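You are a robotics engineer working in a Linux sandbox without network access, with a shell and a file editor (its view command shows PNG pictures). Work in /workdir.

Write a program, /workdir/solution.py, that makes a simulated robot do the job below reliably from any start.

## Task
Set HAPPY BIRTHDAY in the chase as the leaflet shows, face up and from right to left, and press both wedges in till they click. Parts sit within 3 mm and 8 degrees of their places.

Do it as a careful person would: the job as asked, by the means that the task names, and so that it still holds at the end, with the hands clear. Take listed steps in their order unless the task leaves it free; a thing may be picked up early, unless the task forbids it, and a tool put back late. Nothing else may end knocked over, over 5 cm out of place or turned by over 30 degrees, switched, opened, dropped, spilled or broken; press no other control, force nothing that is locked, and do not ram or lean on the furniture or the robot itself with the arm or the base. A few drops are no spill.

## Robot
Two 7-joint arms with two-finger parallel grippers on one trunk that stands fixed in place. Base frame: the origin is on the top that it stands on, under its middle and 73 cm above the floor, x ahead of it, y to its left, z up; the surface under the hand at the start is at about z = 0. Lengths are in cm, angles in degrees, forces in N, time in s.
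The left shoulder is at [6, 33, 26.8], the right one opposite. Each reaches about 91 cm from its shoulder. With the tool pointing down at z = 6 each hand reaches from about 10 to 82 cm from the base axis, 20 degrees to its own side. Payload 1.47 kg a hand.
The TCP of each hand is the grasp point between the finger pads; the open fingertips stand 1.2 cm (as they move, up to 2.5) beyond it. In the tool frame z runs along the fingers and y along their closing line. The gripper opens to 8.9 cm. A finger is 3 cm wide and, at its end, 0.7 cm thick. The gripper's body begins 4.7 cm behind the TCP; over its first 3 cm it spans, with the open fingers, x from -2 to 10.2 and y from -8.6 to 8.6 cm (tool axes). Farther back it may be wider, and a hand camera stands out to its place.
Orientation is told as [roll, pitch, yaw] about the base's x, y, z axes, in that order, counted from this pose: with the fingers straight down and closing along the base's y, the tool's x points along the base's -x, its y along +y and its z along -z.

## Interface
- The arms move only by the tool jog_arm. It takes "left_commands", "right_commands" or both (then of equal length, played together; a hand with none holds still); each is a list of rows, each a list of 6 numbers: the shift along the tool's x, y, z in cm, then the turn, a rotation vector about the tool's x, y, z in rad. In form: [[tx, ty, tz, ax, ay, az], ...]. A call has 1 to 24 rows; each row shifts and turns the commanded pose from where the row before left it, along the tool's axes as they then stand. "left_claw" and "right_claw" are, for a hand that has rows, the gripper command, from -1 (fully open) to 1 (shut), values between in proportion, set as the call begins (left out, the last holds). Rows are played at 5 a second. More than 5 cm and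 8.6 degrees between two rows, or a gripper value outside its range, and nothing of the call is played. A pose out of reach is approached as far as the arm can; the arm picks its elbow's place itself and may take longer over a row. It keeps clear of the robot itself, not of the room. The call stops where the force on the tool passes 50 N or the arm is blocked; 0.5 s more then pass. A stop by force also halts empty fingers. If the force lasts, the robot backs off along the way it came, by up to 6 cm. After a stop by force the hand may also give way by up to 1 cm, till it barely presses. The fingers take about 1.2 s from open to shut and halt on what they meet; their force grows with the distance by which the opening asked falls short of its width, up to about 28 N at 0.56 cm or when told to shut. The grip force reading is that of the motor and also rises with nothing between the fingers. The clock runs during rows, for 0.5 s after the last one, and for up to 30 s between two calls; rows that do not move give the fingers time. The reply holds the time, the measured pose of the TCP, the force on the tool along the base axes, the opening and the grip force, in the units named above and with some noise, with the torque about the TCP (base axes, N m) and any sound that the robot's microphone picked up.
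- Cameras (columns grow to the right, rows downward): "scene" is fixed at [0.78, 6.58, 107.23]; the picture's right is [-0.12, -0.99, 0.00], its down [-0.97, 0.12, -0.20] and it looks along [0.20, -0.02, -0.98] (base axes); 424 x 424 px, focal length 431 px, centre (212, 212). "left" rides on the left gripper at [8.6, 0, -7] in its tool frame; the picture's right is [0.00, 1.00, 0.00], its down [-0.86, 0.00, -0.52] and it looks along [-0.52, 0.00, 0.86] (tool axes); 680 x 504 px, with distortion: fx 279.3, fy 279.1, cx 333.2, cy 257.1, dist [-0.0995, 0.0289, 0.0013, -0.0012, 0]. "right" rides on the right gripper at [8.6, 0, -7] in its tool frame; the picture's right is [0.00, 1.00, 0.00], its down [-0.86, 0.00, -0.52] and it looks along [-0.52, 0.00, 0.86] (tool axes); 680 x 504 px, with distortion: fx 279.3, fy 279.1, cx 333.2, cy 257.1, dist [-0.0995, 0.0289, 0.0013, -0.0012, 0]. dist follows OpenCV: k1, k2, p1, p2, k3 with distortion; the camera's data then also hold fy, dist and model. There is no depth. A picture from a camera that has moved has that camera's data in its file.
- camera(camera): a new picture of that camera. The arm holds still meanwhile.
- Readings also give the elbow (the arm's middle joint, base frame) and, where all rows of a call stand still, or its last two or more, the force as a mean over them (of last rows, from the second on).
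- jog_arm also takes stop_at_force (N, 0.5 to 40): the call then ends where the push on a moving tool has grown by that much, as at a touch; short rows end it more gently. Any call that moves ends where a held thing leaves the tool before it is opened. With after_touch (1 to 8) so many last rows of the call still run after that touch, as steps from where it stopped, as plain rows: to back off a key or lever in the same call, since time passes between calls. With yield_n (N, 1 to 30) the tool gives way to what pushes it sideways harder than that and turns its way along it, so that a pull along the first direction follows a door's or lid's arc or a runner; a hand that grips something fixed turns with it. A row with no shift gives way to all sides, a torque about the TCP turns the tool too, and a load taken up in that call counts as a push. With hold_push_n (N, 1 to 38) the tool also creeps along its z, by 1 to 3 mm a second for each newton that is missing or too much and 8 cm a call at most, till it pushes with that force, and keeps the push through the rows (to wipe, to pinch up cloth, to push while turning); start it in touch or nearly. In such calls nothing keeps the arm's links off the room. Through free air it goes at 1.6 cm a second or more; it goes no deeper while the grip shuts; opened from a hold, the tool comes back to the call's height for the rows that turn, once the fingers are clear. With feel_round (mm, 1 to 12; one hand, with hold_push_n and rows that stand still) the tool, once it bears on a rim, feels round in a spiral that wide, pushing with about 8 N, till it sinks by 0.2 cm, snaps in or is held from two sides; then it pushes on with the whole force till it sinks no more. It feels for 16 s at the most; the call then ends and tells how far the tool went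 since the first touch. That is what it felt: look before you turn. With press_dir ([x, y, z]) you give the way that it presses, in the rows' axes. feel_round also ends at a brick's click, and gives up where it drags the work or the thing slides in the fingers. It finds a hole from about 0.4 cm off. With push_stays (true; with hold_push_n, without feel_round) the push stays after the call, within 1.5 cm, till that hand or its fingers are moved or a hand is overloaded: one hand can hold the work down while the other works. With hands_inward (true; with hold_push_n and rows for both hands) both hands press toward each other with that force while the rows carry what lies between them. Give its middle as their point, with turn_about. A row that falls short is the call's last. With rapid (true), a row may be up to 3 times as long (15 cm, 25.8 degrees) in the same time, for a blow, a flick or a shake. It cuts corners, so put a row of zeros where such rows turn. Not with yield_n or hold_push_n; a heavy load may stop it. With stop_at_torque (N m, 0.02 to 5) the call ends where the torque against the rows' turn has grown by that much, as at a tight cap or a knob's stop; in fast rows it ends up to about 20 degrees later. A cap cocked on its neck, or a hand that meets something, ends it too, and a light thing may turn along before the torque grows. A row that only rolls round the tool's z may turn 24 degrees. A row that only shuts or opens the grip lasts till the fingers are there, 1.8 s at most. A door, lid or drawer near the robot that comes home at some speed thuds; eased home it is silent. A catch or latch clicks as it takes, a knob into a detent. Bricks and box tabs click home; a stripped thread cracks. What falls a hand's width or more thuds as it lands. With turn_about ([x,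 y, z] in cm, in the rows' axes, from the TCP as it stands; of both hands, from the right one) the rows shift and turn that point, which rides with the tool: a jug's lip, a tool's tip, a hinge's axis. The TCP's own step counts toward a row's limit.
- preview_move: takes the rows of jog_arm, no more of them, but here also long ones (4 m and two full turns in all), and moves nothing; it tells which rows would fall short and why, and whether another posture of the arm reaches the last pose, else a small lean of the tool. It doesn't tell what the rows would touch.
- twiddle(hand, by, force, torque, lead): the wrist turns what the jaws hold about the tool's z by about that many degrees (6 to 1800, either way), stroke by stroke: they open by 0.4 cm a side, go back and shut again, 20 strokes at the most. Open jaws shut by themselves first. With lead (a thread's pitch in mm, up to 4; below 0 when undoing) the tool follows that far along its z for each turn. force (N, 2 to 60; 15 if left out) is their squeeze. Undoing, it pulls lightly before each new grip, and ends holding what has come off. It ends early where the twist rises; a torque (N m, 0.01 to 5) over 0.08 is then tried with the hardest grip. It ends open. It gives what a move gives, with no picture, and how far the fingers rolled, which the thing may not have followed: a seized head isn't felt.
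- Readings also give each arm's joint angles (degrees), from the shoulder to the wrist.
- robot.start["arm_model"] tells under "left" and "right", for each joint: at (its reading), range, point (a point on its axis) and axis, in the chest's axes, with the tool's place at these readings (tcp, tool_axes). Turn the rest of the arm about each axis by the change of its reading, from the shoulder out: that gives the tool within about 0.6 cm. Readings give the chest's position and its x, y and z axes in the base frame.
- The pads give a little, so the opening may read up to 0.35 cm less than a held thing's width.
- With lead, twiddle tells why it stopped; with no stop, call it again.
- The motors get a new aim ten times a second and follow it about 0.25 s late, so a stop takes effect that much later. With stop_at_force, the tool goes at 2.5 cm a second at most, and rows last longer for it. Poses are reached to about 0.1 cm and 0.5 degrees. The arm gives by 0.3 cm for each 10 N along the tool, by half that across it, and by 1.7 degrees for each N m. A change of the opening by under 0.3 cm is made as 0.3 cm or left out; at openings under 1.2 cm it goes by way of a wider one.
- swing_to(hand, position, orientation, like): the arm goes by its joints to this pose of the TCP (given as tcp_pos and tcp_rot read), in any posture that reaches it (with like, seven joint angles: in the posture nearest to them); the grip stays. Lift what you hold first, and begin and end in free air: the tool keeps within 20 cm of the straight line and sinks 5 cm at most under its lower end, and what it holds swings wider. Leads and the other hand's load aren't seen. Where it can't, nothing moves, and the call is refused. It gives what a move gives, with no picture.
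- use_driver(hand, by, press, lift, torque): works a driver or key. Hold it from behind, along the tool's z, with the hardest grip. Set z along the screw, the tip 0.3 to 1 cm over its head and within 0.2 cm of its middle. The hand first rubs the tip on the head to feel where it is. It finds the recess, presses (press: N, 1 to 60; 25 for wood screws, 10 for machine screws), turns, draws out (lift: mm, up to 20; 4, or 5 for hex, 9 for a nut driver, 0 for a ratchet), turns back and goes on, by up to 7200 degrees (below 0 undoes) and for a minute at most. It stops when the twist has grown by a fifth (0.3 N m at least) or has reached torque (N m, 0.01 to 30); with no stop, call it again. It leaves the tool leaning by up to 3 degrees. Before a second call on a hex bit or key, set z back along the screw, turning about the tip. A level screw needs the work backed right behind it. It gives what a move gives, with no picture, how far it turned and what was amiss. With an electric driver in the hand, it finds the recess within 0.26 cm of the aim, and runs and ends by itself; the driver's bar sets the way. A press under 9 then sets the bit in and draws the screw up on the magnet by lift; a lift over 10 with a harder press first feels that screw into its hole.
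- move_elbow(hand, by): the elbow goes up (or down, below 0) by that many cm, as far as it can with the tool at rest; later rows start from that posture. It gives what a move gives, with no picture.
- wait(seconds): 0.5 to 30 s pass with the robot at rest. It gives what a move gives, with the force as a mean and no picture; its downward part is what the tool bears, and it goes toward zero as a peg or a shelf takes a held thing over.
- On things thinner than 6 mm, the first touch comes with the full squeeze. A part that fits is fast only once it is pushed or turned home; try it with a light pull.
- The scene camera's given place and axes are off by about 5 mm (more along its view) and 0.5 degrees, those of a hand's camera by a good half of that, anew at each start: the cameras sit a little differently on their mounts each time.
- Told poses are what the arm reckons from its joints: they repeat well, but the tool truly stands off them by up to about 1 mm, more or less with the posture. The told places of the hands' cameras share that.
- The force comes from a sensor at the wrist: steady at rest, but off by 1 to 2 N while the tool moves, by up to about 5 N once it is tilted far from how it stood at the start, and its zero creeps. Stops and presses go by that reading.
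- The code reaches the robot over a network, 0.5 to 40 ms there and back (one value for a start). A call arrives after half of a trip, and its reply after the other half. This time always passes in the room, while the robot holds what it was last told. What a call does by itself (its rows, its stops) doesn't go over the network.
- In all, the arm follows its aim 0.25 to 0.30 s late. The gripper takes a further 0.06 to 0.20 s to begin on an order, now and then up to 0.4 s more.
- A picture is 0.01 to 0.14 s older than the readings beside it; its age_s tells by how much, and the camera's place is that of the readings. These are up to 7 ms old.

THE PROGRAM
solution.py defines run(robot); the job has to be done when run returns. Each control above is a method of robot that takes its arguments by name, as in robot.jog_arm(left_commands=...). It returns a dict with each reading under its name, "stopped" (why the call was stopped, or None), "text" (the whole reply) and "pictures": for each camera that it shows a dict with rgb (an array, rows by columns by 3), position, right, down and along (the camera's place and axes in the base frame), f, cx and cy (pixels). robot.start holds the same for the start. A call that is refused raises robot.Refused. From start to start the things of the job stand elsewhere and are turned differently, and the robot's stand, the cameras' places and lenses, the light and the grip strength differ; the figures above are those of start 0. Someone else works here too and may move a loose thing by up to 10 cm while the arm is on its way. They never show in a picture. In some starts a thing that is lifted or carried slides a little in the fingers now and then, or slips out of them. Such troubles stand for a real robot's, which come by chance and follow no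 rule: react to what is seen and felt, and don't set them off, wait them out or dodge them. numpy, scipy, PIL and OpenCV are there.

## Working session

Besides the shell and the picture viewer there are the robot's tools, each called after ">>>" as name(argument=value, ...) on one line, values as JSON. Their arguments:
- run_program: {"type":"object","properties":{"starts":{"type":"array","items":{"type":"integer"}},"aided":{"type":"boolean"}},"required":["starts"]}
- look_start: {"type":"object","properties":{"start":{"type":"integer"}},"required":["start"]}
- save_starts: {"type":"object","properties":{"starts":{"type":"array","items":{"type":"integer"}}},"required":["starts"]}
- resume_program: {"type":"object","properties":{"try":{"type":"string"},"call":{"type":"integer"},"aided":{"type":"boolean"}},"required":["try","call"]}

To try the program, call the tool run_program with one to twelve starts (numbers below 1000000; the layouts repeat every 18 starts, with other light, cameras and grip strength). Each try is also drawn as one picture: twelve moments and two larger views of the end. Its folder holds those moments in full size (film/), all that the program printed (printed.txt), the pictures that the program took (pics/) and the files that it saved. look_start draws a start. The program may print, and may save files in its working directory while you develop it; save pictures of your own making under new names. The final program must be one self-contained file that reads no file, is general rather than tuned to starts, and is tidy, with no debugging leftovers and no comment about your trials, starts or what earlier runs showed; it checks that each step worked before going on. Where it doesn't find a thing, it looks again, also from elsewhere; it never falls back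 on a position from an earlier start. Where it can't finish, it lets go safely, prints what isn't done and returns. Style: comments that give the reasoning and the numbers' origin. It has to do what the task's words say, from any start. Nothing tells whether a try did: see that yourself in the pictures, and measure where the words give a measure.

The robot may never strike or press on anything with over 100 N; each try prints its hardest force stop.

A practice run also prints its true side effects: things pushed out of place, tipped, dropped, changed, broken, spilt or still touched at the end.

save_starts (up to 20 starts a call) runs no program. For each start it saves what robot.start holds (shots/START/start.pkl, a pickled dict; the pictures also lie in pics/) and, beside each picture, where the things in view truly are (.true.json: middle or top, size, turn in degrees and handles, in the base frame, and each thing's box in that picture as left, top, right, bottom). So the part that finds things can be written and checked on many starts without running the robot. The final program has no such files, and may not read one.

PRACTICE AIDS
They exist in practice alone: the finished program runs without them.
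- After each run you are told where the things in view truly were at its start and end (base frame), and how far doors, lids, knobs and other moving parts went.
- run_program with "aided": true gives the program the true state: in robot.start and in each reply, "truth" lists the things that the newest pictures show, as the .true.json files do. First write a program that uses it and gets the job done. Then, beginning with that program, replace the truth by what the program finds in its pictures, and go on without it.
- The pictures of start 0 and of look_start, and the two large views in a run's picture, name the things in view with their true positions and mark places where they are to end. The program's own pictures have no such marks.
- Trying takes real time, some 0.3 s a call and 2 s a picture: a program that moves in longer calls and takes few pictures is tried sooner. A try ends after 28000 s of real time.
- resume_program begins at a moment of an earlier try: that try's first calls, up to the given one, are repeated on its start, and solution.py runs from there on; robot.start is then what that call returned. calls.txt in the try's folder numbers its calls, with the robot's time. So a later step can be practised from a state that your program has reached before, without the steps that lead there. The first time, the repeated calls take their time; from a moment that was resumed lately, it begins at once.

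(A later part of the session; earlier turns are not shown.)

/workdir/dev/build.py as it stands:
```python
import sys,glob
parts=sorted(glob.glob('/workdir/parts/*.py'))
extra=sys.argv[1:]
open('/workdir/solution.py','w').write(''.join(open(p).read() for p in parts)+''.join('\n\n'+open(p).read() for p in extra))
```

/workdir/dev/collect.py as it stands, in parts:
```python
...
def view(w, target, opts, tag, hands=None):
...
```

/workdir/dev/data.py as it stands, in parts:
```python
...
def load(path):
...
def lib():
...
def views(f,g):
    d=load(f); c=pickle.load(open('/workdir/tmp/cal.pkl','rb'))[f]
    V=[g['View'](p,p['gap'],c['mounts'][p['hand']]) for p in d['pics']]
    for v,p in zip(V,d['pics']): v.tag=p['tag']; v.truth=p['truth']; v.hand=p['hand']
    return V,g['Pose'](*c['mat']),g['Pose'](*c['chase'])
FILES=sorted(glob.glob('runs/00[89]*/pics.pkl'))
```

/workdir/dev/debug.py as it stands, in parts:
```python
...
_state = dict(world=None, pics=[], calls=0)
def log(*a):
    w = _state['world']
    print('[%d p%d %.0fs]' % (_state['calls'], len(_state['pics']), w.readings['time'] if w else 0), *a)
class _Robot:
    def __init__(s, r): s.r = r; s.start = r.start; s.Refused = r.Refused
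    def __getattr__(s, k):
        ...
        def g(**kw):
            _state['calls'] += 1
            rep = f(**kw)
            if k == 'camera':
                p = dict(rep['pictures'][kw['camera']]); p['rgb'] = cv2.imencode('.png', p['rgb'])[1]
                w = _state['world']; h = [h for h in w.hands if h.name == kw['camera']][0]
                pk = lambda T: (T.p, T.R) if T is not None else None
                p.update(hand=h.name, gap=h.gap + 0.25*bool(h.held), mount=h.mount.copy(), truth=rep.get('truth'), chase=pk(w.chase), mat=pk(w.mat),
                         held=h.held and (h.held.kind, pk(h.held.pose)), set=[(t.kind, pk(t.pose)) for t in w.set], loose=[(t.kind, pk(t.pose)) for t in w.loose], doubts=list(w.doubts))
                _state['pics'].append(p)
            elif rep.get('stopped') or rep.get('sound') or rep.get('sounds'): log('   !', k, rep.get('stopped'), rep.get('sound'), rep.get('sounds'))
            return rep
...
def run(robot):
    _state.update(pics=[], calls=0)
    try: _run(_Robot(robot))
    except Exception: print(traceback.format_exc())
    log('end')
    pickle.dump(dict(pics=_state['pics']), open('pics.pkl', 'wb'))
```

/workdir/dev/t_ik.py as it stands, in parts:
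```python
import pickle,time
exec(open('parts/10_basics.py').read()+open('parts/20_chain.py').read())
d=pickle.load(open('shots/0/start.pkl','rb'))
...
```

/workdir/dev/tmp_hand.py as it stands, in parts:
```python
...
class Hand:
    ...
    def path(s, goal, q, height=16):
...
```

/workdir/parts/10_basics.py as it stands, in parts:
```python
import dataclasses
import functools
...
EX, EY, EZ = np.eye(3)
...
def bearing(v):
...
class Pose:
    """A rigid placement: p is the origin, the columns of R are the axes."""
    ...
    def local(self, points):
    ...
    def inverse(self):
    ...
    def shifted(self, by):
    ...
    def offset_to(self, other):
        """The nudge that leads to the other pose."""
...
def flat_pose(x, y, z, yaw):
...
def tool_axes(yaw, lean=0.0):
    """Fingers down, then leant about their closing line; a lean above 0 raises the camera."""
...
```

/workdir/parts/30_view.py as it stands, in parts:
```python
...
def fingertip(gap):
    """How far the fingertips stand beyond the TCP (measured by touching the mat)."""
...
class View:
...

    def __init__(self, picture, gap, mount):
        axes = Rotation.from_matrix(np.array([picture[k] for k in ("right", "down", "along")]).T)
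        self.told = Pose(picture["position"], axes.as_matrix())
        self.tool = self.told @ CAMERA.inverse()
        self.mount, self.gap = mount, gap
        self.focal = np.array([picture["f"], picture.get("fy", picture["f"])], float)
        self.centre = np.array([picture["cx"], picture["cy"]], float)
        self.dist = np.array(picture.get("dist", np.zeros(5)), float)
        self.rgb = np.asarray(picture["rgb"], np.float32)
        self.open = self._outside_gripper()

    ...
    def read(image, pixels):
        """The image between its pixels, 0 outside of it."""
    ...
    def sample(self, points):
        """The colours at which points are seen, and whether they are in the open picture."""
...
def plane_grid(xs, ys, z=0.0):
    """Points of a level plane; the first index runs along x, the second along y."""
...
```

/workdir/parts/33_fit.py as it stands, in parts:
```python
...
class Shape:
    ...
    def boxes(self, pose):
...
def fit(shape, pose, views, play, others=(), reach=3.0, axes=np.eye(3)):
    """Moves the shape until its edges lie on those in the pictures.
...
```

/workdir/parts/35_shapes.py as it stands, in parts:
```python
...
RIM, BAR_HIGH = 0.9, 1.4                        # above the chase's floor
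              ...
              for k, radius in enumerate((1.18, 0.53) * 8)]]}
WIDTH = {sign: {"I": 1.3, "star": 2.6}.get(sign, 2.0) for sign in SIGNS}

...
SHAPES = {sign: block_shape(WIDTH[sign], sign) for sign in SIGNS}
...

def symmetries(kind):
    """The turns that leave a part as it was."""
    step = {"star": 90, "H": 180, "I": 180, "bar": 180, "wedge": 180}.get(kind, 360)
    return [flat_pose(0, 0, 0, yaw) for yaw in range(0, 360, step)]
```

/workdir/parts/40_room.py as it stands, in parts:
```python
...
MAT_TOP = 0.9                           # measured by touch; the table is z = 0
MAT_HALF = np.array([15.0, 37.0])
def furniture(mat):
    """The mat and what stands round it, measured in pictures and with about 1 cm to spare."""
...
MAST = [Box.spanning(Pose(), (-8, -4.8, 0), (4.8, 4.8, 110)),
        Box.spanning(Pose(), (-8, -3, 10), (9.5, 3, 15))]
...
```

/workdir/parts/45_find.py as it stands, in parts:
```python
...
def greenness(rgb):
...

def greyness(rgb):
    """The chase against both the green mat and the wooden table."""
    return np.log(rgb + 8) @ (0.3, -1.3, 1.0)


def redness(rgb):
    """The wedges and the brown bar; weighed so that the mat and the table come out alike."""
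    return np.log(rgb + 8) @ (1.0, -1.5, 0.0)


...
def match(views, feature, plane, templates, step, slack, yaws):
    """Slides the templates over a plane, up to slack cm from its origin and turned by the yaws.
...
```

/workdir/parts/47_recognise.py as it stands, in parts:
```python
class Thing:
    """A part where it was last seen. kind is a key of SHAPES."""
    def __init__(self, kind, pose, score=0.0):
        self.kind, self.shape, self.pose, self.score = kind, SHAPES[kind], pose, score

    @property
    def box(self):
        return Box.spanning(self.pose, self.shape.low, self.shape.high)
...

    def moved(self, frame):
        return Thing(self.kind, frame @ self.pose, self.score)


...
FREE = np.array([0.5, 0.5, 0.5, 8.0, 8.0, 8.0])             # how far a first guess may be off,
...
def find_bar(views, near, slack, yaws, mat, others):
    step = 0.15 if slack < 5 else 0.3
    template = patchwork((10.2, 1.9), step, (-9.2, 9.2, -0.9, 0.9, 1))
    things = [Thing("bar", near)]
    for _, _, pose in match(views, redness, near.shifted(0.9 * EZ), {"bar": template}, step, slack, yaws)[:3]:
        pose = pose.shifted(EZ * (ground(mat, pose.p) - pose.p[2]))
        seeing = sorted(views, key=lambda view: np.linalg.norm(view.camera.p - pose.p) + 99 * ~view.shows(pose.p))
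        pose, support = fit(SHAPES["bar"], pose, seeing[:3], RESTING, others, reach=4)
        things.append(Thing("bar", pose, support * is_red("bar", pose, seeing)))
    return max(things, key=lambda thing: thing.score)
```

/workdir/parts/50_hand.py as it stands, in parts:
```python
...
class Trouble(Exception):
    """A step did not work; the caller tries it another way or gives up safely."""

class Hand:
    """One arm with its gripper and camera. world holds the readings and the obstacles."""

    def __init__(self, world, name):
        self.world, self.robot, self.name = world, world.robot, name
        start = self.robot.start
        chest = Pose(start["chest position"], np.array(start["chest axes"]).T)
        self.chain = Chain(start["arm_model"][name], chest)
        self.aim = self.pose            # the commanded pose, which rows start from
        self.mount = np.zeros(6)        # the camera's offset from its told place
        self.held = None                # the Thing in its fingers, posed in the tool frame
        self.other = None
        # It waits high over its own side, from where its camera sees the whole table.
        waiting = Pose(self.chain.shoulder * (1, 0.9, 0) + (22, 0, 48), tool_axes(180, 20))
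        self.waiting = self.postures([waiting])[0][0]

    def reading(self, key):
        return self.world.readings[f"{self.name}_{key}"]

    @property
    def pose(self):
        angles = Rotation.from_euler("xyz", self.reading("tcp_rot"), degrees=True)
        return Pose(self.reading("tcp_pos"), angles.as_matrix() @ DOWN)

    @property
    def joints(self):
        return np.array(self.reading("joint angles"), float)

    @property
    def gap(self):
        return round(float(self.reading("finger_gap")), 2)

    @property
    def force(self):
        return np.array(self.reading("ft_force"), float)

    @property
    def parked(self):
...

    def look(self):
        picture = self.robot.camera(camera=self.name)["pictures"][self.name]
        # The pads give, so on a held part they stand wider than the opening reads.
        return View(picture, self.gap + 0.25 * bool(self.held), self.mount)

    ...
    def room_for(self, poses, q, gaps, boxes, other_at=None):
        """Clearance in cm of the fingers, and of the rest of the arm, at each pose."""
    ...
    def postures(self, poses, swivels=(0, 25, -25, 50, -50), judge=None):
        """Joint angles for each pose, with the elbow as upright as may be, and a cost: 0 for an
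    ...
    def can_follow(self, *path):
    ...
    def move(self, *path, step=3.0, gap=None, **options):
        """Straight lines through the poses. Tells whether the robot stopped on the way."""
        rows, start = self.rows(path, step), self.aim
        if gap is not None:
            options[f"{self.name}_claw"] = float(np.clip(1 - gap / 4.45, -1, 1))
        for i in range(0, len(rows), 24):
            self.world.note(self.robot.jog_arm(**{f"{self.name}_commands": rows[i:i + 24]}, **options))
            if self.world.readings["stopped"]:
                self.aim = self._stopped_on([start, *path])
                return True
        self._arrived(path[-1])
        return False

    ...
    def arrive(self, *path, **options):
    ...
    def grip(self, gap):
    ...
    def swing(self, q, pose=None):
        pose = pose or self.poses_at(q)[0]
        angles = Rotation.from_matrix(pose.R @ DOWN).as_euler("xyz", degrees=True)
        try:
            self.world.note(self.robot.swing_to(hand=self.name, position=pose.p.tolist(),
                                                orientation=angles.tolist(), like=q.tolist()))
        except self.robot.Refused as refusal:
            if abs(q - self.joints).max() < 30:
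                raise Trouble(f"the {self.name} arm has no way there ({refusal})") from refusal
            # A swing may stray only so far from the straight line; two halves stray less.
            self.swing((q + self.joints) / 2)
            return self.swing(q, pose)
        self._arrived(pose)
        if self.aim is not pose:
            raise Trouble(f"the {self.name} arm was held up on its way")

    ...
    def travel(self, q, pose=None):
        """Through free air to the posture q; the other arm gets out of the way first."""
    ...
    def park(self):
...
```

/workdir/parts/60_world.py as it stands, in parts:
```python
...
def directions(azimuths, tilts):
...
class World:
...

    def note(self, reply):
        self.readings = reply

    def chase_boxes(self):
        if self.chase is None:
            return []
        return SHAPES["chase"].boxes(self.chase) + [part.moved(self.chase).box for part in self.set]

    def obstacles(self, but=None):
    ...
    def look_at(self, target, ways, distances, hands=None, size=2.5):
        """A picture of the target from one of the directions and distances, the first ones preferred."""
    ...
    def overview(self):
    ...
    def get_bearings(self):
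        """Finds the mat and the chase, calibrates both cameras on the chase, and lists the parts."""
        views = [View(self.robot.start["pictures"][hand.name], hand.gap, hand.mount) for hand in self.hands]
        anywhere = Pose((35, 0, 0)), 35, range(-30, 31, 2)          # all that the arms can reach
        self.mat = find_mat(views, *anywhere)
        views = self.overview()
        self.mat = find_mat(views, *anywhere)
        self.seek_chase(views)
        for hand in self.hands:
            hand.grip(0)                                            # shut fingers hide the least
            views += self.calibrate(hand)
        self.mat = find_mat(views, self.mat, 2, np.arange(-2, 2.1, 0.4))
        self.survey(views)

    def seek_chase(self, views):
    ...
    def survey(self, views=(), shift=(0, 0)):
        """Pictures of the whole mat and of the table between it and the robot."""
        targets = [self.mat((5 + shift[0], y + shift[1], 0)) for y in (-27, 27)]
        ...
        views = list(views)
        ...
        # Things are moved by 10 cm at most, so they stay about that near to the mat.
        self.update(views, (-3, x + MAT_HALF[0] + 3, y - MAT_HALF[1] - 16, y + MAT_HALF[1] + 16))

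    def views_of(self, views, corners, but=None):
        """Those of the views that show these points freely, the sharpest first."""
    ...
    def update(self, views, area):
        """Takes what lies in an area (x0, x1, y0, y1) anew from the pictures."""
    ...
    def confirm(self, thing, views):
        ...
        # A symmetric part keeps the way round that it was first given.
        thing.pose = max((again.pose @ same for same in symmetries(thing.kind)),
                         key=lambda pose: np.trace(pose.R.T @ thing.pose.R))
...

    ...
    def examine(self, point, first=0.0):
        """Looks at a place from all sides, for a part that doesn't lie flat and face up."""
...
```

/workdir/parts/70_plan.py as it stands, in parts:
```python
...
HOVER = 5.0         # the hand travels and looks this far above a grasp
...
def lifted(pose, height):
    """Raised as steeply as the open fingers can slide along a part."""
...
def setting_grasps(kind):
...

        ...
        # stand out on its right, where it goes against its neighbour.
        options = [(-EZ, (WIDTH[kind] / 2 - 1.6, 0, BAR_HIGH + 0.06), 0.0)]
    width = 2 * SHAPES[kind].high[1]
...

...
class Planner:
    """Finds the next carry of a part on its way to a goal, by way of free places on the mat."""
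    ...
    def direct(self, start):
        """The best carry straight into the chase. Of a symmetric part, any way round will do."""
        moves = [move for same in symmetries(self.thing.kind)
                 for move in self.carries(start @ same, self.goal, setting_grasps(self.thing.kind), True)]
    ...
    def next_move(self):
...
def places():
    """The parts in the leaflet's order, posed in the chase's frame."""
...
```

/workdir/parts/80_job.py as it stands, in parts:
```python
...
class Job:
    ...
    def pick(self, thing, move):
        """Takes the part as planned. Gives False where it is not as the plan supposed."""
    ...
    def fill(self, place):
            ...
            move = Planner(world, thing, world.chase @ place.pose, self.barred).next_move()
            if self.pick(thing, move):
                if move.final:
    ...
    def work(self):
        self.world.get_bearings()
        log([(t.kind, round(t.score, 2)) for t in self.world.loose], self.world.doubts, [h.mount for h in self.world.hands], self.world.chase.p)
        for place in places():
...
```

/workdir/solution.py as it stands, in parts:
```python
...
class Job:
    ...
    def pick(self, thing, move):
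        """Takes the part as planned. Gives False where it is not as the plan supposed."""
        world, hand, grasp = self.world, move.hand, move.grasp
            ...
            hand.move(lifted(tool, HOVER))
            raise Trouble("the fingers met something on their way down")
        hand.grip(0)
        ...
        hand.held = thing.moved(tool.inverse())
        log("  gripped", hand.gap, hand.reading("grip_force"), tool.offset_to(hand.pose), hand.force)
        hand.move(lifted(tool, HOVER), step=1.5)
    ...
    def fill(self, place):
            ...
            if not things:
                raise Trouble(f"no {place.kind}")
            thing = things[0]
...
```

```bash
cd /workdir && python3 - <<'E'
import re
def sub(path, a, b, n=1):
    s=open(path).read(); assert s.count(a)>=1,(path,a); open(path,'w').write(s.replace(a,b,n))
sub('parts/45_find.py','''    """The wedges and the brown bar; weighed so that the mat and the table come out alike."""
    return np.log(rgb + 8) @ (1.0, -1.5, 0.0)
''','''    """What is redder than the table, that is the brown bar and the wedges."""
    return np.clip(-0.18 - greenness(rgb), 0, 0.15)
''')
sub('parts/47_recognise.py','''    things = [Thing("bar", near)]
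    for _, _, pose in match(views, redness, near.shifted(0.9 * EZ), {"bar": template}, step, slack, yaws)[:3]:
        pose''','''    guesses, things = [near], []
    for _, _, pose in match(views, redness, near.shifted(0.9 * EZ), {"bar": template}, step, slack, yaws):
        if len(guesses) < 3 or min(np.linalg.norm(pose.p - guess.p) for guess in guesses) > 3:
            guesses.append(pose)
    for pose in guesses[:7]:
        pose''')
sub('parts/30_view.py','''    def __init__(self, picture, gap, mount):''','''    def __init__(self, picture, gap, mount, gain=1.0):''')
sub('parts/30_view.py','''np.asarray(picture["rgb"], np.float32)''','''np.asarray(picture["rgb"] * gain, np.float32)''')
sub('parts/50_hand.py','''        self.held = None  ''','''        self.gain = np.ones(3)          # takes the colour cast out of its pictures
        self.held = None  ''')
sub('parts/50_hand.py','''bool(self.held), self.mount)''','''bool(self.held), self.mount, self.gain)''')
sub('parts/60_world.py','''        self.seek_chase(views)
        for hand in self.hands:
''','''        for hand, view in zip(self.hands, views):
            rgb, seen = view.sample(self.mat(plane_grid(np.arange(-14, 15), np.arange(-35, 36), MAT_TOP)))
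            hand.gain[0] = np.exp(np.median(greenness(rgb[seen])) - MAT_GREEN)
            view.rgb *= hand.gain
        self.seek_chase(views)
        for hand in self.hands:
''')
sub('parts/45_find.py','''def greyness''','''MAT_GREEN = 0.15        # each camera's red is scaled so that the mat has this greenness


def greyness''')
sub('dev/data.py','''    return V,g['Pose']''','''    mat=g['Pose'](*c['mat'])
    for h in ('left','right'):
        v=[v for v in V if v.hand==h and v.tag=='over'][0]
        rgb,seen=v.sample(mat(g['plane_grid'](np.arange(-14,15),np.arange(-35,36),.9))); k=np.exp(np.median(g['greenness'](rgb[seen]))-.15)
        for v in V:
            if v.hand==h: v.rgb[...,0]*=k
    return V,g['Pose']''')
sub('dev/debug.py','mount=h.mount.copy(),','mount=h.mount.copy(), gain=h.gain.copy(),')
E
cat >> dev/data.py <<'E'
def runviews(f,g):
    """views of a run of the debug build, with the world state at each picture"""
    if not f.endswith('.pkl'): f=sorted(glob.glob('/workdir/runs/'+f+'*'))[0]+'/pics.pkl'
    d=load(f); V=[]; P=g['Pose']; T=g['Thing']
    last={p['hand']:p for p in d['pics']}
    for p in d['pics']:
        l=last[p['hand']]
        v=g['View'](p,p['gap'],l['mount'],l.get('gain',1.0)); v.hand=p['hand']; v.truth=p['truth']
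        v.chase=p['chase'] and P(*p['chase']); v.mat=p['mat'] and P(*p['mat']); v.doubts=p['doubts']
        v.held=p['held'] and T(p['held'][0],P(*p['held'][1])); v.set=[T(k,P(*q)) for k,q in p['set']]; v.loose=[T(k,P(*q)) for k,q in p['loose']]
        V.append(v)
    return V
E
cat > dev/t_bar.py <<'E'
import sys,time; sys.path.insert(0,'/workdir/dev')
from data import *
G=lib(); globals().update(G)
np.set_printoptions(precision=2,suppress=True,linewidth=200)
for f in FILES:
    V,mat,chase=views(f,G)
    U=[v for v in V if v.tag in('over','survey')]
    t0=time.time(); b=find_bar(U,mat.shifted(.9*EZ),45,range(0,180,4),mat,furniture(mat)[1:]+MAST+SHAPES['chase'].boxes(chase))
    tr=[t for v in U for t in v.truth if 'bar' in t['name']]
    print(f[5:16],b.centre,round(bearing(b.pose.R[:,0])),round(b.score,2),tr and (tr[0]['centre'],tr[0]['yaw'],tr[-1]['centre']),round(time.time()-t0,1))
V=runviews('010',G); mat=V[-1].mat
b=find_bar(V[:14],mat.shifted(.9*EZ),45,range(0,180,4),mat,furniture(mat)[1:]+MAST); print(b.centre,b.score)
E
python3 dev/t_bar.py
```

```text
008_start13 [ 43.76 -22.41   1.6 ] 61 0.48 ([43.8, -22.5, 1.6], 60.0, [43.8, -22.5, 1.6]) 0.6
008_start2/ [ 44.43 -10.08   1.6 ] 117 0.56 ([44.3, -10.2, 1.6], -63.0, [44.3, -10.2, 1.6]) 0.5
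009_start10 [ 31.03 -26.87   1.6 ] 172 0.73 ([31.0, -26.8, 1.6], -8.0, [31.0, -26.8, 1.6]) 0.5
009_start12 [ 47.71 -19.83   1.6 ] 93 0.69 ([47.8, -19.8, 1.6], -87.0, [47.8, -19.8, 1.6]) 0.5
009_start14 [46.21  7.3   1.6 ] 84 0.76 ([46.2, 7.2, 1.6], -96.0, [46.2, 7.2, 1.6]) 0.5
009_start17 [41.01  7.96  1.6 ] 90 0.62 ([41.0, 8.0, 1.6], -90.0, [41.0, 8.0, 1.6]) 0.5
009_start3/ [45.52 23.59  1.6 ] 76 0.66 ([45.6, 23.7, 1.6], 76.0, [45.6, 23.7, 1.6]) 0.5
009_start4/ [44.38 -1.22  1.6 ] 89 0.7 ([44.3, -1.3, 1.6], 89.0, [44.3, -1.3, 1.6]) 0.5
009_start5/ [ 44.53 -12.93   1.6 ] 102 0.69 ([44.5, -12.8, 1.6], 102.0, [44.5, -12.8, 1.6]) 0.5
009_start6/ [42.1   2.27  1.6 ] 73 0.57 ([42.1, 2.2, 1.6], -106.0, [42.1, 2.2, 1.6]) 0.5
009_start7/ [ 37.42 -20.34   1.6 ] 89 0.44 ([37.3, -20.3, 1.6], 88.0, [37.3, -20.3, 1.6]) 0.5
009_start9/ [46.84  0.42  1.6 ] 86 0.57 ([46.7, 0.5, 1.6], -94.0, [46.7, 0.5, 1.6]) 0.5
[47.94 11.68  1.6 ] 0.6275462193555864
```

```bash
cd /workdir && cat >> parts/60_world.py <<'E'

    def look_about(self, view, point, half=7.0):
        self.update([view], (point[0] - half, point[0] + half, point[1] - half, point[1] + half))

    def settle_doubts(self):
        """A close look from above at each doubtful place, and one from all sides if that won't do."""
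        for point in list(self.doubts):
            if any(point is other for other in self.doubts):
                view = self.look_at(point, directions(range(0, 360, 60), (12, 25)), (17, 22))
                if view:
                    self.look_about(view, point, 4.0)
        for point in list(self.doubts):
            if any(point is other for other in self.doubts):
                self.examine(point)
E
python3 - <<'E'
def sub(path, a, b, n=1):
    s=open(path).read(); assert s.count(a)>=1,(path,a); open(path,'w').write(s.replace(a,b,n))
sub('/workdir/parts/60_world.py','''y + MAT_HALF[1] + 16))
''','''y + MAT_HALF[1] + 16))
        self.settle_doubts()
''')
sub('/workdir/parts/80_job.py','''            if self.pick(thing, move):''','''            if move is None:
                raise Trouble("no move")
            if self.pick(thing, move):''')
sub('/workdir/parts/80_job.py','round(t.score, 2)) for','round(float(t.score), 2)) for')
E
python3 dev/build.py dev/debug.py
```

```text
(no output)
```

>>> run_program(starts=[0], aided=true)

```text
start 0: the program ran to its end; ended at 186 s after 121 calls; force stops 0; side effects: none; picture: runs/011_start0/film.png
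truly, at the start (base frame, cm): type chase middle [30.4, -0.1, 1.9], turned -104.0 degrees; spacing bar middle [47.9, 11.7, 1.6], turned -80.0 degrees; star block middle [37.5, -14.5, 2.1], turned 178.0 degrees; letter h block middle [41.5, 29.7, 2.1], turned -77.0 degrees; letter a block middle [15.8, 7.9, 1.2], turned -41.0 degrees; letter p block middle [38.6, 23.2, 2.1], turned 95.0 degrees; letter p block middle [46.5, -30.3, 2.1], turned -71.0 degrees; letter y block middle [10.4, 19.2, 1.2], turned -121.0 degrees; star block middle [21.8, 34.4, 2.1], turned -71.0 degrees; letter b block middle [32.9, 32.7, 2.1], turned -65.0 degrees; letter i block middle [43.4, -20.5, 2.1], turned 28.0 degrees; letter r block middle [21.8, -14.6, 2.1], turned 15.0 degrees; letter t block middle [21.8, -28.0, 2.1], turned 178.0 degrees; letter h block middle [46.1, -34.8, 2.1], turned 89.0 degrees; letter d block middle [39.1, -36.7, 2.1], turned -70.0 degrees; letter a block middle [32.1, -36.7, 2.1], turned -58.0 degrees
truly, at the end (base frame, cm): type chase middle [30.4, -0.1, 1.9], turned -104.0 degrees; spacing bar middle [30.4, -0.1, 2.7], turned 76.0 degrees; star block middle [30.7, -7.5, 3.2], turned -14.0 degrees; letter h block middle [41.5, 29.7, 2.1], turned -77.0 degrees; letter a block middle [15.8, 7.9, 1.2], turned -41.0 degrees; letter p block middle [38.6, 23.2, 2.1], turned 95.0 degrees; letter p block middle [40.8, -11.6, 2.1], turned -90.0 degrees; letter y block middle [10.4, 19.2, 1.2], turned -121.0 degrees; star block middle [21.8, 34.4, 2.1], turned -71.0 degrees; letter b block middle [32.9, 32.7, 2.1], turned -65.0 degrees; letter i block middle [43.4, -20.5, 2.1], turned 28.0 degrees; letter r block middle [21.8, -14.6, 2.1], turned 15.0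 degrees; letter t block middle [21.8, -28.0, 2.1], turned 178.0 degrees; letter h block middle [31.4, -5.0, 3.2], turned 76.0 degrees; letter a block middle [31.9, -3.1, 3.2], turned -103.0 degrees; letter y block middle [9.5, 11.7, 1.2], turned 34.0 degrees
.2   0.1  -0.12] [ 0.  -0.1 -0.2]
[92 p29 148s]   lifted 2.6
[94 p30 149s]   held 0.61 [ 0.1  -0.03  0.03  0.02 -0.86 -0.01]
[94 p30 149s]   chase 0.75 [ 0.02 -0.03 -0.05  0.05 -0.09 -0.52]
[95 p30 150s]   over [ 0.04 -0.01  0.03] [-0.04  0.06 -0.04] [-0.6  0.3 -0.1]
[96 p30 150s]    ! jog_arm stopped in row 11 (right hand): the force on the tool changed by as much as was asked; the commanded pose now lies on the row's line, as far along as the tool got None None
[96 p30 153s]   down True [-0.03  0.    0.88] [-0.04  0.06 -0.04] [-0.5  0.1  0. ]
[101 p31 159s] pick A right True 0.82 [ 0.05 -0.   -0.   -0.   -0.   -1.15] [ 32.15 -36.7    1.97]
[105 p31 164s]   gripped 2.6 27.9 [ 0.04 -0.02 -0.01 -0.    0.   -0.2 ] [-0.1  0.   0. ]
[106 p31 166s]   lifted 2.6
[108 p32 168s]   held 0.76 [ 0.12 -0.03  0.06  0.01 -1.51  0.  ]
[108 p32 168s]   chase 0.76 [-0.02  0.03  0.01  0.05 -0.05 -0.03]
[109 p32 169s]   over [ 0.03  0.05 -0.01] [ 0.03 -0.05  0.02] [-0.1 -0.2 -0.4]
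[110 p32 169s]    ! jog_arm stopped in row 10 (right hand): the force on the tool changed by as much as was asked; the commanded pose now lies on the row's line, as far along as the tool got None None
[110 p32 172s]   down True [0.05 0.   0.95] [ 0.03 -0.05  0.02] [-0.6 -0.1 -0.2]
[115 p33 178s] pick P right True 0.78 [-0.04 -0.04  0.    0.    0.    0.4 ] [ 46.54 -30.28   1.97]
[119 p33 182s]   gripped 2.6 27.8 [-0.02  0.03 -0.    0.1   0.    0.13] [-0.1  0.   0.1]
[120 p33 184s]   lifted 2.6
[121 p33 184s]    ! swing_to stopped (right hand): the held thing left the tool; the commanded pose is now the measured one None None
Traceback (most recent call last):
  File "solution.py", line 1716, in run
    try: _run(_Robot(robot))
         ~~~~^^^^^^^^^^^^^^^
  File "solution.py", line 1683, in run
    Job(robot).work()
    ~~~~~~~~~~~~~~~^^
  File "solution.py", line 1677, in work
    self.fill(place)
    ~~~~~~~~~^^^^^^^
  File "solution.py", line 1670, in fill
    return self.set_in(place, move)
           ~~~~~~~~~~~^^^^^^^^^^^^^
  File "solution.py", line 1604, in set_in
    hand.travel(move.q_goal, lifted(move.goal @ move.grasp.tool, HOVER))
    ~~~~~~~~~~~^^^^^^^^^^^^^^^^^^^^^^^^^^^^^^^^^^^^^^^^^^^^^^^^^^^^^^^^^
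  File "solution.py", line 1089, in travel
    return self.swing(q, pose)
           ~~~~~~~~~~^^^^^^^^^
  File "solution.py", line 1049, in swing
    raise Trouble(f"the {self.name} arm was held up on its way")
<run_path>.Trouble: the right arm was held up on its way

[121 p33 186s] end
```

```bash
cd /workdir && head -48 runs/011_start0/printed.txt | cut -c1-260; tail -8 runs/011_start0/calls.txt | cut -c1-300
```

```text
[54 p24 86s] [('bar', 0.65), ('wedge', 0.61), ('wedge', 0.67), ('star', 0.73), ('B', 0.67), ('A', 0.8), ('P', 0.67), ('T', 0.79), ('Y', 0.75), ('star', 0.84), ('A', 0.82), ('Y', 0.69), ('H', 0.79), ('P', 0.84), ('H', 0.85), ('D', 0.78), ('R', 0.82), ('I', 0.76
[57 p25 94s] pick bar left True 0.74 [ 0.08 -0.12  0.    0.    0.    0.45] [48.04 11.75  1.6 ]
[61 p25 98s]   gripped 1.6 27.7 [ 0.05  0.04  0.02 -0.    0.1   0.15] [ 0.  -0.5 -0.1]
[62 p25 100s]   lifted 1.6
[64 p26 104s]   held 0.78 [ 0.11 -0.02 -0.07  0.    0.07  0.16]
[64 p26 104s]   chase 0.76 [-0.01  0.09  0.01  0.05  0.06  0.51]
[65 p26 105s]   over [ 0.05 -0.06 -0.01] [ 0.04  0.01 -0.08] [-0.3  0.  -0.6]
[66 p26 105s]    ! jog_arm stopped in row 11 (left hand): the force on the tool changed by as much as was asked; the commanded pose now lies on the row's line, as far along as the tool got None None
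[66 p26 108s]   down True [ 0.11 -0.03  0.68] [0.04 0.01 0.02] [-0.6 -0.2  0. ]
[71 p27 116s] pick star left True 0.78 [-0.06  0.04 -0.    0.   -0.   -0.22] [ 37.65 -14.49   1.98]
[75 p27 120s]   gripped 2.64 27.4 [ 0.05 -0.    0.04 -0.1   0.1  -0.24] [ 0.1 -0.3  0. ]
[76 p27 122s]   lifted 2.64
[78 p28 126s]   held 0.73 [ 0.01 -0.02 -0.28 -0.01  0.79  0.02]
[78 p28 126s]   chase 0.75 [ 0.01 -0.07 -0.    0.09  0.11 -0.01]
[79 p28 127s]   over [ 0.01  0.01 -0.03] [0.04 0.02 0.14] [ 0.  -0.2 -0.3]
[80 p28 130s]   down False [ 0.1  -0.01  0.11] [0.04 0.02 0.14] [-0.6  0.5  2.4]
[81 p28 131s]   slid False [-0.03 -0.01  0.11] [-2.37 -1.29  3.6 ]
[87 p29 141s] pick H right True 0.81 [ 0.03 -0.12  0.    0.   -0.   -0.6 ] [ 46.18 -34.8    1.97]
[91 p29 146s]   gripped 2.6 28.1 [ 0.    0.01 -0.01  0.2   0.1  -0.12] [ 0.  -0.1 -0.2]
[92 p29 148s]   lifted 2.6
[94 p30 149s]   held 0.61 [ 0.1  -0.03  0.03  0.02 -0.86 -0.01]
[94 p30 149s]   chase 0.75 [ 0.02 -0.03 -0.05  0.05 -0.09 -0.52]
[95 p30 150s]   over [ 0.04 -0.01  0.03] [-0.04  0.06 -0.04] [-0.6  0.3 -0.1]
[96 p30 150s]    ! jog_arm stopped in row 11 (right hand): the force on the tool changed by as much as was asked; the commanded pose now lies on the row's line, as far along as the tool got None None
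[96 p30 153s]   down True [-0.03  0.    0.88] [-0.04  0.06 -0.04] [-0.5  0.1  0. ]
[101 p31 159s] pick A right True 0.82 [ 0.05 -0.   -0.   -0.   -0.   -1.15] [ 32.15 -36.7    1.97]
[105 p31 164s]   gripped 2.6 27.9 [ 0.04 -0.02 -0.01 -0.    0.   -0.2 ] [-0.1  0.   0. ]
[106 p31 166s]   lifted 2.6
[108 p32 168s]   held 0.76 [ 0.12 -0.03  0.06  0.01 -1.51  0.  ]
[108 p32 168s]   chase 0.76 [-0.02  0.03  0.01  0.05 -0.05 -0.03]
[109 p32 169s]   over [ 0.03  0.05 -0.01] [ 0.03 -0.05  0.02] [-0.1 -0.2 -0.4]
[110 p32 169s]    ! jog_arm stopped in row 10 (right hand): the force on the tool changed by as much as was asked; the commanded pose now lies on the row's line, as far along as the tool got None None
[110 p32 172s]   down True [0.05 0.   0.95] [ 0.03 -0.05  0.02] [-0.6 -0.1 -0.2]
[115 p33 178s] pick P right True 0.78 [-0.04 -0.04  0.    0.    0.    0.4 ] [ 46.54 -30.28   1.97]
[119 p33 182s]   gripped 2.6 27.8 [-0.02  0.03 -0.    0.1   0.    0.13] [-0.1  0.   0.1]
[120 p33 184s]   lifted 2.6
[121 p33 184s]    ! swing_to stopped (right hand): the held thing left the tool; the commanded pose is now the measured one None None
Traceback (most recent call last):
  File "solution.py", line 1716, in run
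    try: _run(_Robot(robot))
         ~~~~^^^^^^^^^^^^^^^
  File "solution.py", line 1683, in run
    Job(robot).work()
    ~~~~~~~~~~~~~~~^^
  File "solution.py", line 1677, in work
    self.fill(place)
    ~~~~~~~~~^^^^^^^
  File "solution.py", line 1670, in fill
114 177.5 s jog_arm
115 177.5 s camera
116 177.7 s preview_move
117 178.9 s jog_arm
118 180.9 s jog_arm
119 182.2 s jog_arm
120 183.5 s jog_arm
121 185.5 s swing_to
```

View /workdir/runs/011_start0/film.png

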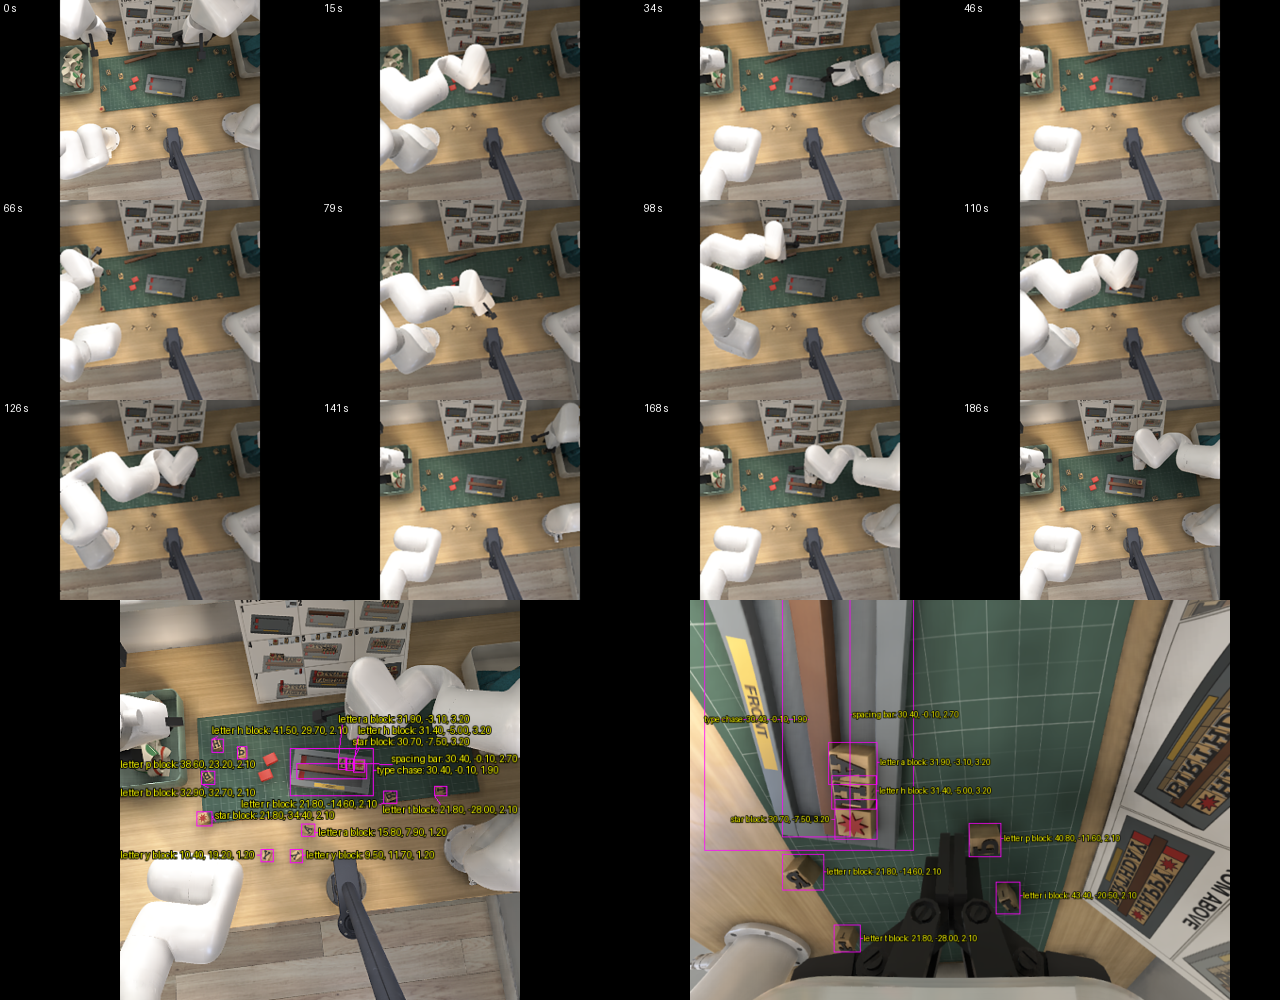

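```bash
cd /workdir
python3 - <<'E'
def sub(path, a, b, n=1):
    path='/workdir/parts/'+path
    s=open(path).read(); assert s.count(a)>=1,(path,a); open(path,'w').write(s.replace(a,b,n))
sub('50_hand.py','''class Hand:''','''class Dropped(Trouble):
    """A part has left the fingers; thing is where it was last held."""

    def __init__(self, thing):
        super().__init__(f"the {thing.kind} slipped out of the fingers")
        self.thing = thing


class Hand:''')
sub('50_hand.py','''    def look(self):''','''    def note(self, reply):
        self.world.readings = reply
        if self.held and (self.gap < 0.8 or "left the tool" in (reply["stopped"] or "")):
            lost, self.held, self.aim = self.held, None, self.pose
            raise Dropped(lost.moved(self.pose))

    def look(self):''')
sub('50_hand.py','self.world.note(self.robot.jog','self.note(self.robot.jog')
sub('50_hand.py','''self.world.note(self.robot.swing_to(hand=self.name, position=pose.p.tolist(),
                                                orientation''','''self.note(self.robot.swing_to(hand=self.name, position=pose.p.tolist(),
                                          orientation''')
sub('60_world.py','''    def note(self, reply):
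        self.readings = reply

''','')
sub('35_shapes.py','"star": 2.6}','"star": 2.65}')
sub('47_recognise.py','''self.kind, self.shape, self.pose, self.score = kind, SHAPES[kind], pose, score
''','''self.kind, self.shape, self.pose, self.score = kind, SHAPES[kind], pose, score
        # A star looks the same after a quarter turn; only the fingers can tell its width from its depth.
        self.gauged = kind != "star"
''')
sub('47_recognise.py','''    def moved(self, frame):
        return Thing(self.kind, frame @ self.pose, self.score)
''','''    @property
    def symmetries(self):
        """The turns that leave it as it was."""
        step = 90 if not self.gauged else 180 if self.kind in ("star", "H", "I", "bar", "wedge") else 360
        return [flat_pose(0, 0, 0, yaw) for yaw in range(0, 360, step)]

    def moved(self, frame):
        thing = copy.copy(self)
        thing.pose = frame @ self.pose
        return thing
''')
sub('10_basics.py','import dataclasses','import copy\nimport dataclasses')
s=open('/workdir/parts/35_shapes.py').read(); s=s[:s.index('\n\ndef symmetries')]; open('/workdir/parts/35_shapes.py','w').write(s)
sub('60_world.py','for same in symmetries(thing.kind))','for same in again.symmetries)')
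sub('70_plan.py','in symmetries(self.thing.kind)','in self.thing.symmetries')
sub('70_plan.py','(WIDTH[kind] / 2 - 1.6, 0, BAR_HIGH + 0.06)','(WIDTH[kind] / 2 - 1.6, 0, 1.05)')
E
cat > parts/80_job.py <<'E'


# ---------------------------------------------------------------- the job

class Job:
    def __init__(self, robot):
        self.world = World(robot)
        self.barred = []        # (hand, tool pose) that the robot itself would not go to

    # ---- taking a part

    def pick(self, thing, move):
        """Takes the part as planned. Gives False where it is not as the plan supposed."""
        world, hand, grasp = self.world, move.hand, move.grasp
        thing.pose = move.start
        hand.travel(move.q_start, lifted(thing.pose @ grasp.tool, HOVER))
        hand.grip(max(grasp.opening, 4.5))
        world.look_about(hand.look(), thing.centre)
        off = move.start.offset_to(thing.pose)
        log("pick", thing.kind, hand.name, thing in world.loose, round(thing.score, 2), off, thing.centre)
        if thing not in world.loose or np.linalg.norm(off[:3]) > 1.0 or np.linalg.norm(off[3:]) > 8:
            return False
        tool = thing.pose @ grasp.tool
        fingers, rest = hand.room_for([tool], move.q_start[None], [grasp.opening], world.obstacles(but=thing))
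        if fingers[0] < 0.05 or not hand.can_follow(tool):
            self.barred.append((hand, tool))
            return False
        hand.arrive(lifted(tool, 2.6), gap=grasp.opening)
        if hand.move(tool, step=0.4, stop_at_force=5):
            hand.move(lifted(tool, HOVER))
            raise Trouble("the fingers met something on their way down")
        hand.grip(0)
        log("  gripped", thing.kind, hand.gap, hand.reading("grip_force"))
        if move.final and not thing.gauged:
            thing.gauged = True
            if hand.gap > 2.62:
                thing.pose = thing.pose @ flat_pose(0, 0, 0, 90)
                hand.grip(grasp.opening)
                hand.move(lifted(tool, HOVER), step=1.5)
                return False
        world.loose.remove(thing)
        hand.held = thing.moved(tool.inverse())
        hand.move(lifted(tool, HOVER), step=1.5)
        return True

    def see_held(self, hand, view):
        held = hand.held
        pose, support = fit(held.shape, view.tool @ held.pose, [view], (0.3, 0.05, 0.3, 0.1, 4, 0.5),
                            reach=6, axes=view.tool.R)
        again = view.tool.inverse() @ pose
        log("  held", round(support, 2), held.pose.offset_to(again), hand.gap)
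        held.pose = again

    def see_chase(self, hand, view):
        world = self.world
        screens = [part.moved(world.chase).box for part in world.set] + ([hand.held.moved(view.tool).box] if hand.held else [])
        pose, support = fit(SHAPES["chase"], world.chase, [view], (0.3, 0.3, 0.1, 0.15, 0.15, 0.5), screens, reach=4)
        log("  chase", round(support, 2), world.chase.offset_to(pose))
        world.chase = pose

    # ---- setting it

    def set_in(self, place, move):
        world, hand = self.world, move.hand
        hand.travel(move.q_goal, lifted(move.goal @ move.grasp.tool, HOVER))
        view = hand.look()
        self.see_held(hand, view)
        self.see_chase(hand, view)
        chase = world.chase
        home = chase @ place.pose @ hand.held.pose.inverse()
        side = np.sign(place.pose.p[1])

        def at(x, y, z):
            return home.shifted(chase.R @ (x, y, z))

        def where():
            return chase.R.T @ (hand.pose.p - home.p)

        def tell(what, stopped):
            log("  ", what, stopped, where(), "aim", chase.R.T @ (hand.aim.p - home.p), "F", chase.R.T @ hand.force, "M", chase.R.T @ hand.reading("moment"))

        if place.kind == "bar":
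            hand.arrive(at(0, 0, 1.6))
            stopped = hand.move(at(0, 0, 0), step=0.15, stop_at_force=3)
            tell("down", stopped)
            for _ in range(3):
                if where()[2] > 0.2:
                    hand.move(hand.aim, hold_push_n=6, feel_round=3)
                    log(world.readings["text"][:300])
                    hand.aim = hand.pose
                    tell("felt", None)
        elif place.kind == "wedge":
            hand.arrive(at(0, 0.25 * side, 2.8))
            tell("down", hand.move(at(0, 0.25 * side, 1.15), step=0.2, stop_at_force=4))
            tell("bar", hand.move(at(0, -0.35 * side, 1.15), step=0.04, stop_at_force=2.5))
            tell("down", hand.move(hand.aim.shifted(-1.15 * EZ), step=0.15, stop_at_force=4))
        else:
            tips = chase.local(home((0, 0, fingertip(hand.gap))))[2]
            low = max(0.08, BAR_HIGH + 0.1 - tips)
            hand.arrive(at(-0.35, 0.25 * side, 2.7))
            tell("down", hand.move(at(-0.35, 0.25 * side, 1.15), step=0.3, stop_at_force=4))
            tell("bar", hand.move(at(-0.35, -0.35 * side, 1.15), step=0.04, stop_at_force=2.5))
            tell("down %.2f" % low, hand.move(hand.aim.shifted((low - 1.15) * EZ), step=0.15, stop_at_force=4))
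            tell("slid", hand.move(hand.aim.shifted(0.6 * chase.R[:, 0]), step=0.06, stop_at_force=2.5))
        hand.held = None
        hand.grip(move.grasp.width + 0.55)
        world.set.append(place)
        hand.move(lifted(hand.aim, HOVER), step=1.5)
        view = hand.look()
        self.see_chase(hand, view)
        screens = SHAPES["chase"].boxes(world.chase) + [part.moved(world.chase).box for part in world.set[:-1]]
        pose, support = fit(place.shape, world.chase @ place.pose, [view], FREE, screens)
        log("  sits", round(support, 2), (world.chase @ place.pose).offset_to(pose))
        if place.kind == "wedge":
            self.press(hand, place)

    def press(self, hand, place):
        world = self.world
        head = (world.chase @ place.pose)((0, 0, 3.4))
        tools = [Pose(head + fingertip(0) * EZ, tool_axes(bearing(world.chase.R[:, 0]) + yaw)) for yaw in (90, -90, 0, 180)]
        q, cost = hand.postures([lifted(tool, HOVER) for tool in tools])
        i = (cost + abs(q - hand.joints).max(1) / 200).argmin()
        hand.grip(0)
        hand.travel(q[i], lifted(tools[i], HOVER))
        hand.look()
        hand.move(lifted(tools[i], 2.5))
        hand.move(lifted(tools[i], -0.1), step=0.2, stop_at_force=2)
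        for k in range(16):
            log("  press", hand.pose.p - tools[i].p, hand.force, {k: v for k, v in world.readings.items() if "sound" in k or k == "stopped"})
            if hand.force[2] > 38:
                break
            hand.move(lifted(hand.aim, -0.15))
        log(world.readings["text"])
        hand.move(lifted(tools[i], HOVER))
        hand.look()

    def put_down(self, move):
        hand = move.hand
        tool = move.goal @ move.grasp.tool
        hand.travel(move.q_goal, lifted(tool, HOVER))
        self.see_held(hand, hand.look())
        tool = move.goal @ hand.held.pose.inverse()
        hand.arrive(lifted(tool, 1.0))
        hand.move(lifted(tool, -0.05), step=0.2, stop_at_force=3)
        thing, hand.held = hand.held.moved(tool), None
        hand.grip(move.grasp.opening)
        self.world.loose.append(thing)
        hand.move(lifted(tool, HOVER), step=1.5)

    def fill(self, place):
        world = self.world
        for attempt in range(10):
            things = [thing for thing in world.loose if thing.kind == place.kind]
            if not things:
                log("looking for", place.kind, [t.kind for t in world.loose], world.doubts)
                if world.doubts:
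                    world.settle_doubts()
                elif attempt < 4:
                    world.survey(world.overview())
                continue
            thing = max(things, key=lambda thing: thing.gauged)
            move = Planner(world, thing, world.chase @ place.pose, self.barred).next_move()
            if move is None:
                raise Trouble("no move")
            try:
                if self.pick(thing, move):
                    if move.final:
                        return self.set_in(place, move)
                    self.put_down(move)
            except Dropped as dropped:
                point = dropped.thing.centre * (1, 1, 0) + 2 * EZ
                log("DROPPED", dropped.thing.centre, world.chase.local(point))
                world.look_about(world.look_at(point, directions(range(0, 360, 60), (10, 25)), (26, 32), size=9), point, 14)
            except Trouble as trouble:
                log("TROUBLE", trouble)
        raise Trouble(f"no {place.kind}")

    def work(self):
        self.world.get_bearings()
        log([(t.kind, round(float(t.score), 2)) for t in self.world.loose], self.world.doubts, [h.mount for h in self.world.hands], self.world.chase.p)
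        for place in places():
            self.fill(place)
        for hand in self.world.hands:
            hand.park()


def run(robot):
    Job(robot).work()
E
python3 - <<'E'
s=open('/workdir/dev/debug.py').read()
s=s.replace("""    print('[%d p%d %.0fs]' % (_state['calls'], len(_state['pics']), w.readings['time'] if w else 0), *a)""",
"""    print('[%d p%d %.0fs]' % (_state['calls'], len(_state['pics']), w.readings['time'] if w else 0), *a, file=_state['log'], flush=True)""")
s=s.replace("_state.update(pics=[], calls=0)","_state.update(pics=[], calls=0, log=open('log.txt','w'))")
s=s.replace("except Exception: print(traceback.format_exc())","except Exception: log(traceback.format_exc()); print(traceback.format_exc()[-200:])")
s=s.replace("elif rep.get('stopped') or rep.get('sound') or rep.get('sounds'): log('   !', k, rep.get('stopped'), rep.get('sound'), rep.get('sounds'))",
"elif (rep.get('stopped') and 'as much as was asked' not in rep['stopped']) or any('sound' in x for x in rep) or 'sound' in rep['text']: log('   !', k, rep.get('stopped'), {x: rep[x] for x in rep if 'sound' in x})")
open('/workdir/dev/debug.py','w').write(s)
E
python3 dev/build.py dev/debug.py; python3 -c "import solution"
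```

```text
(no output)
```

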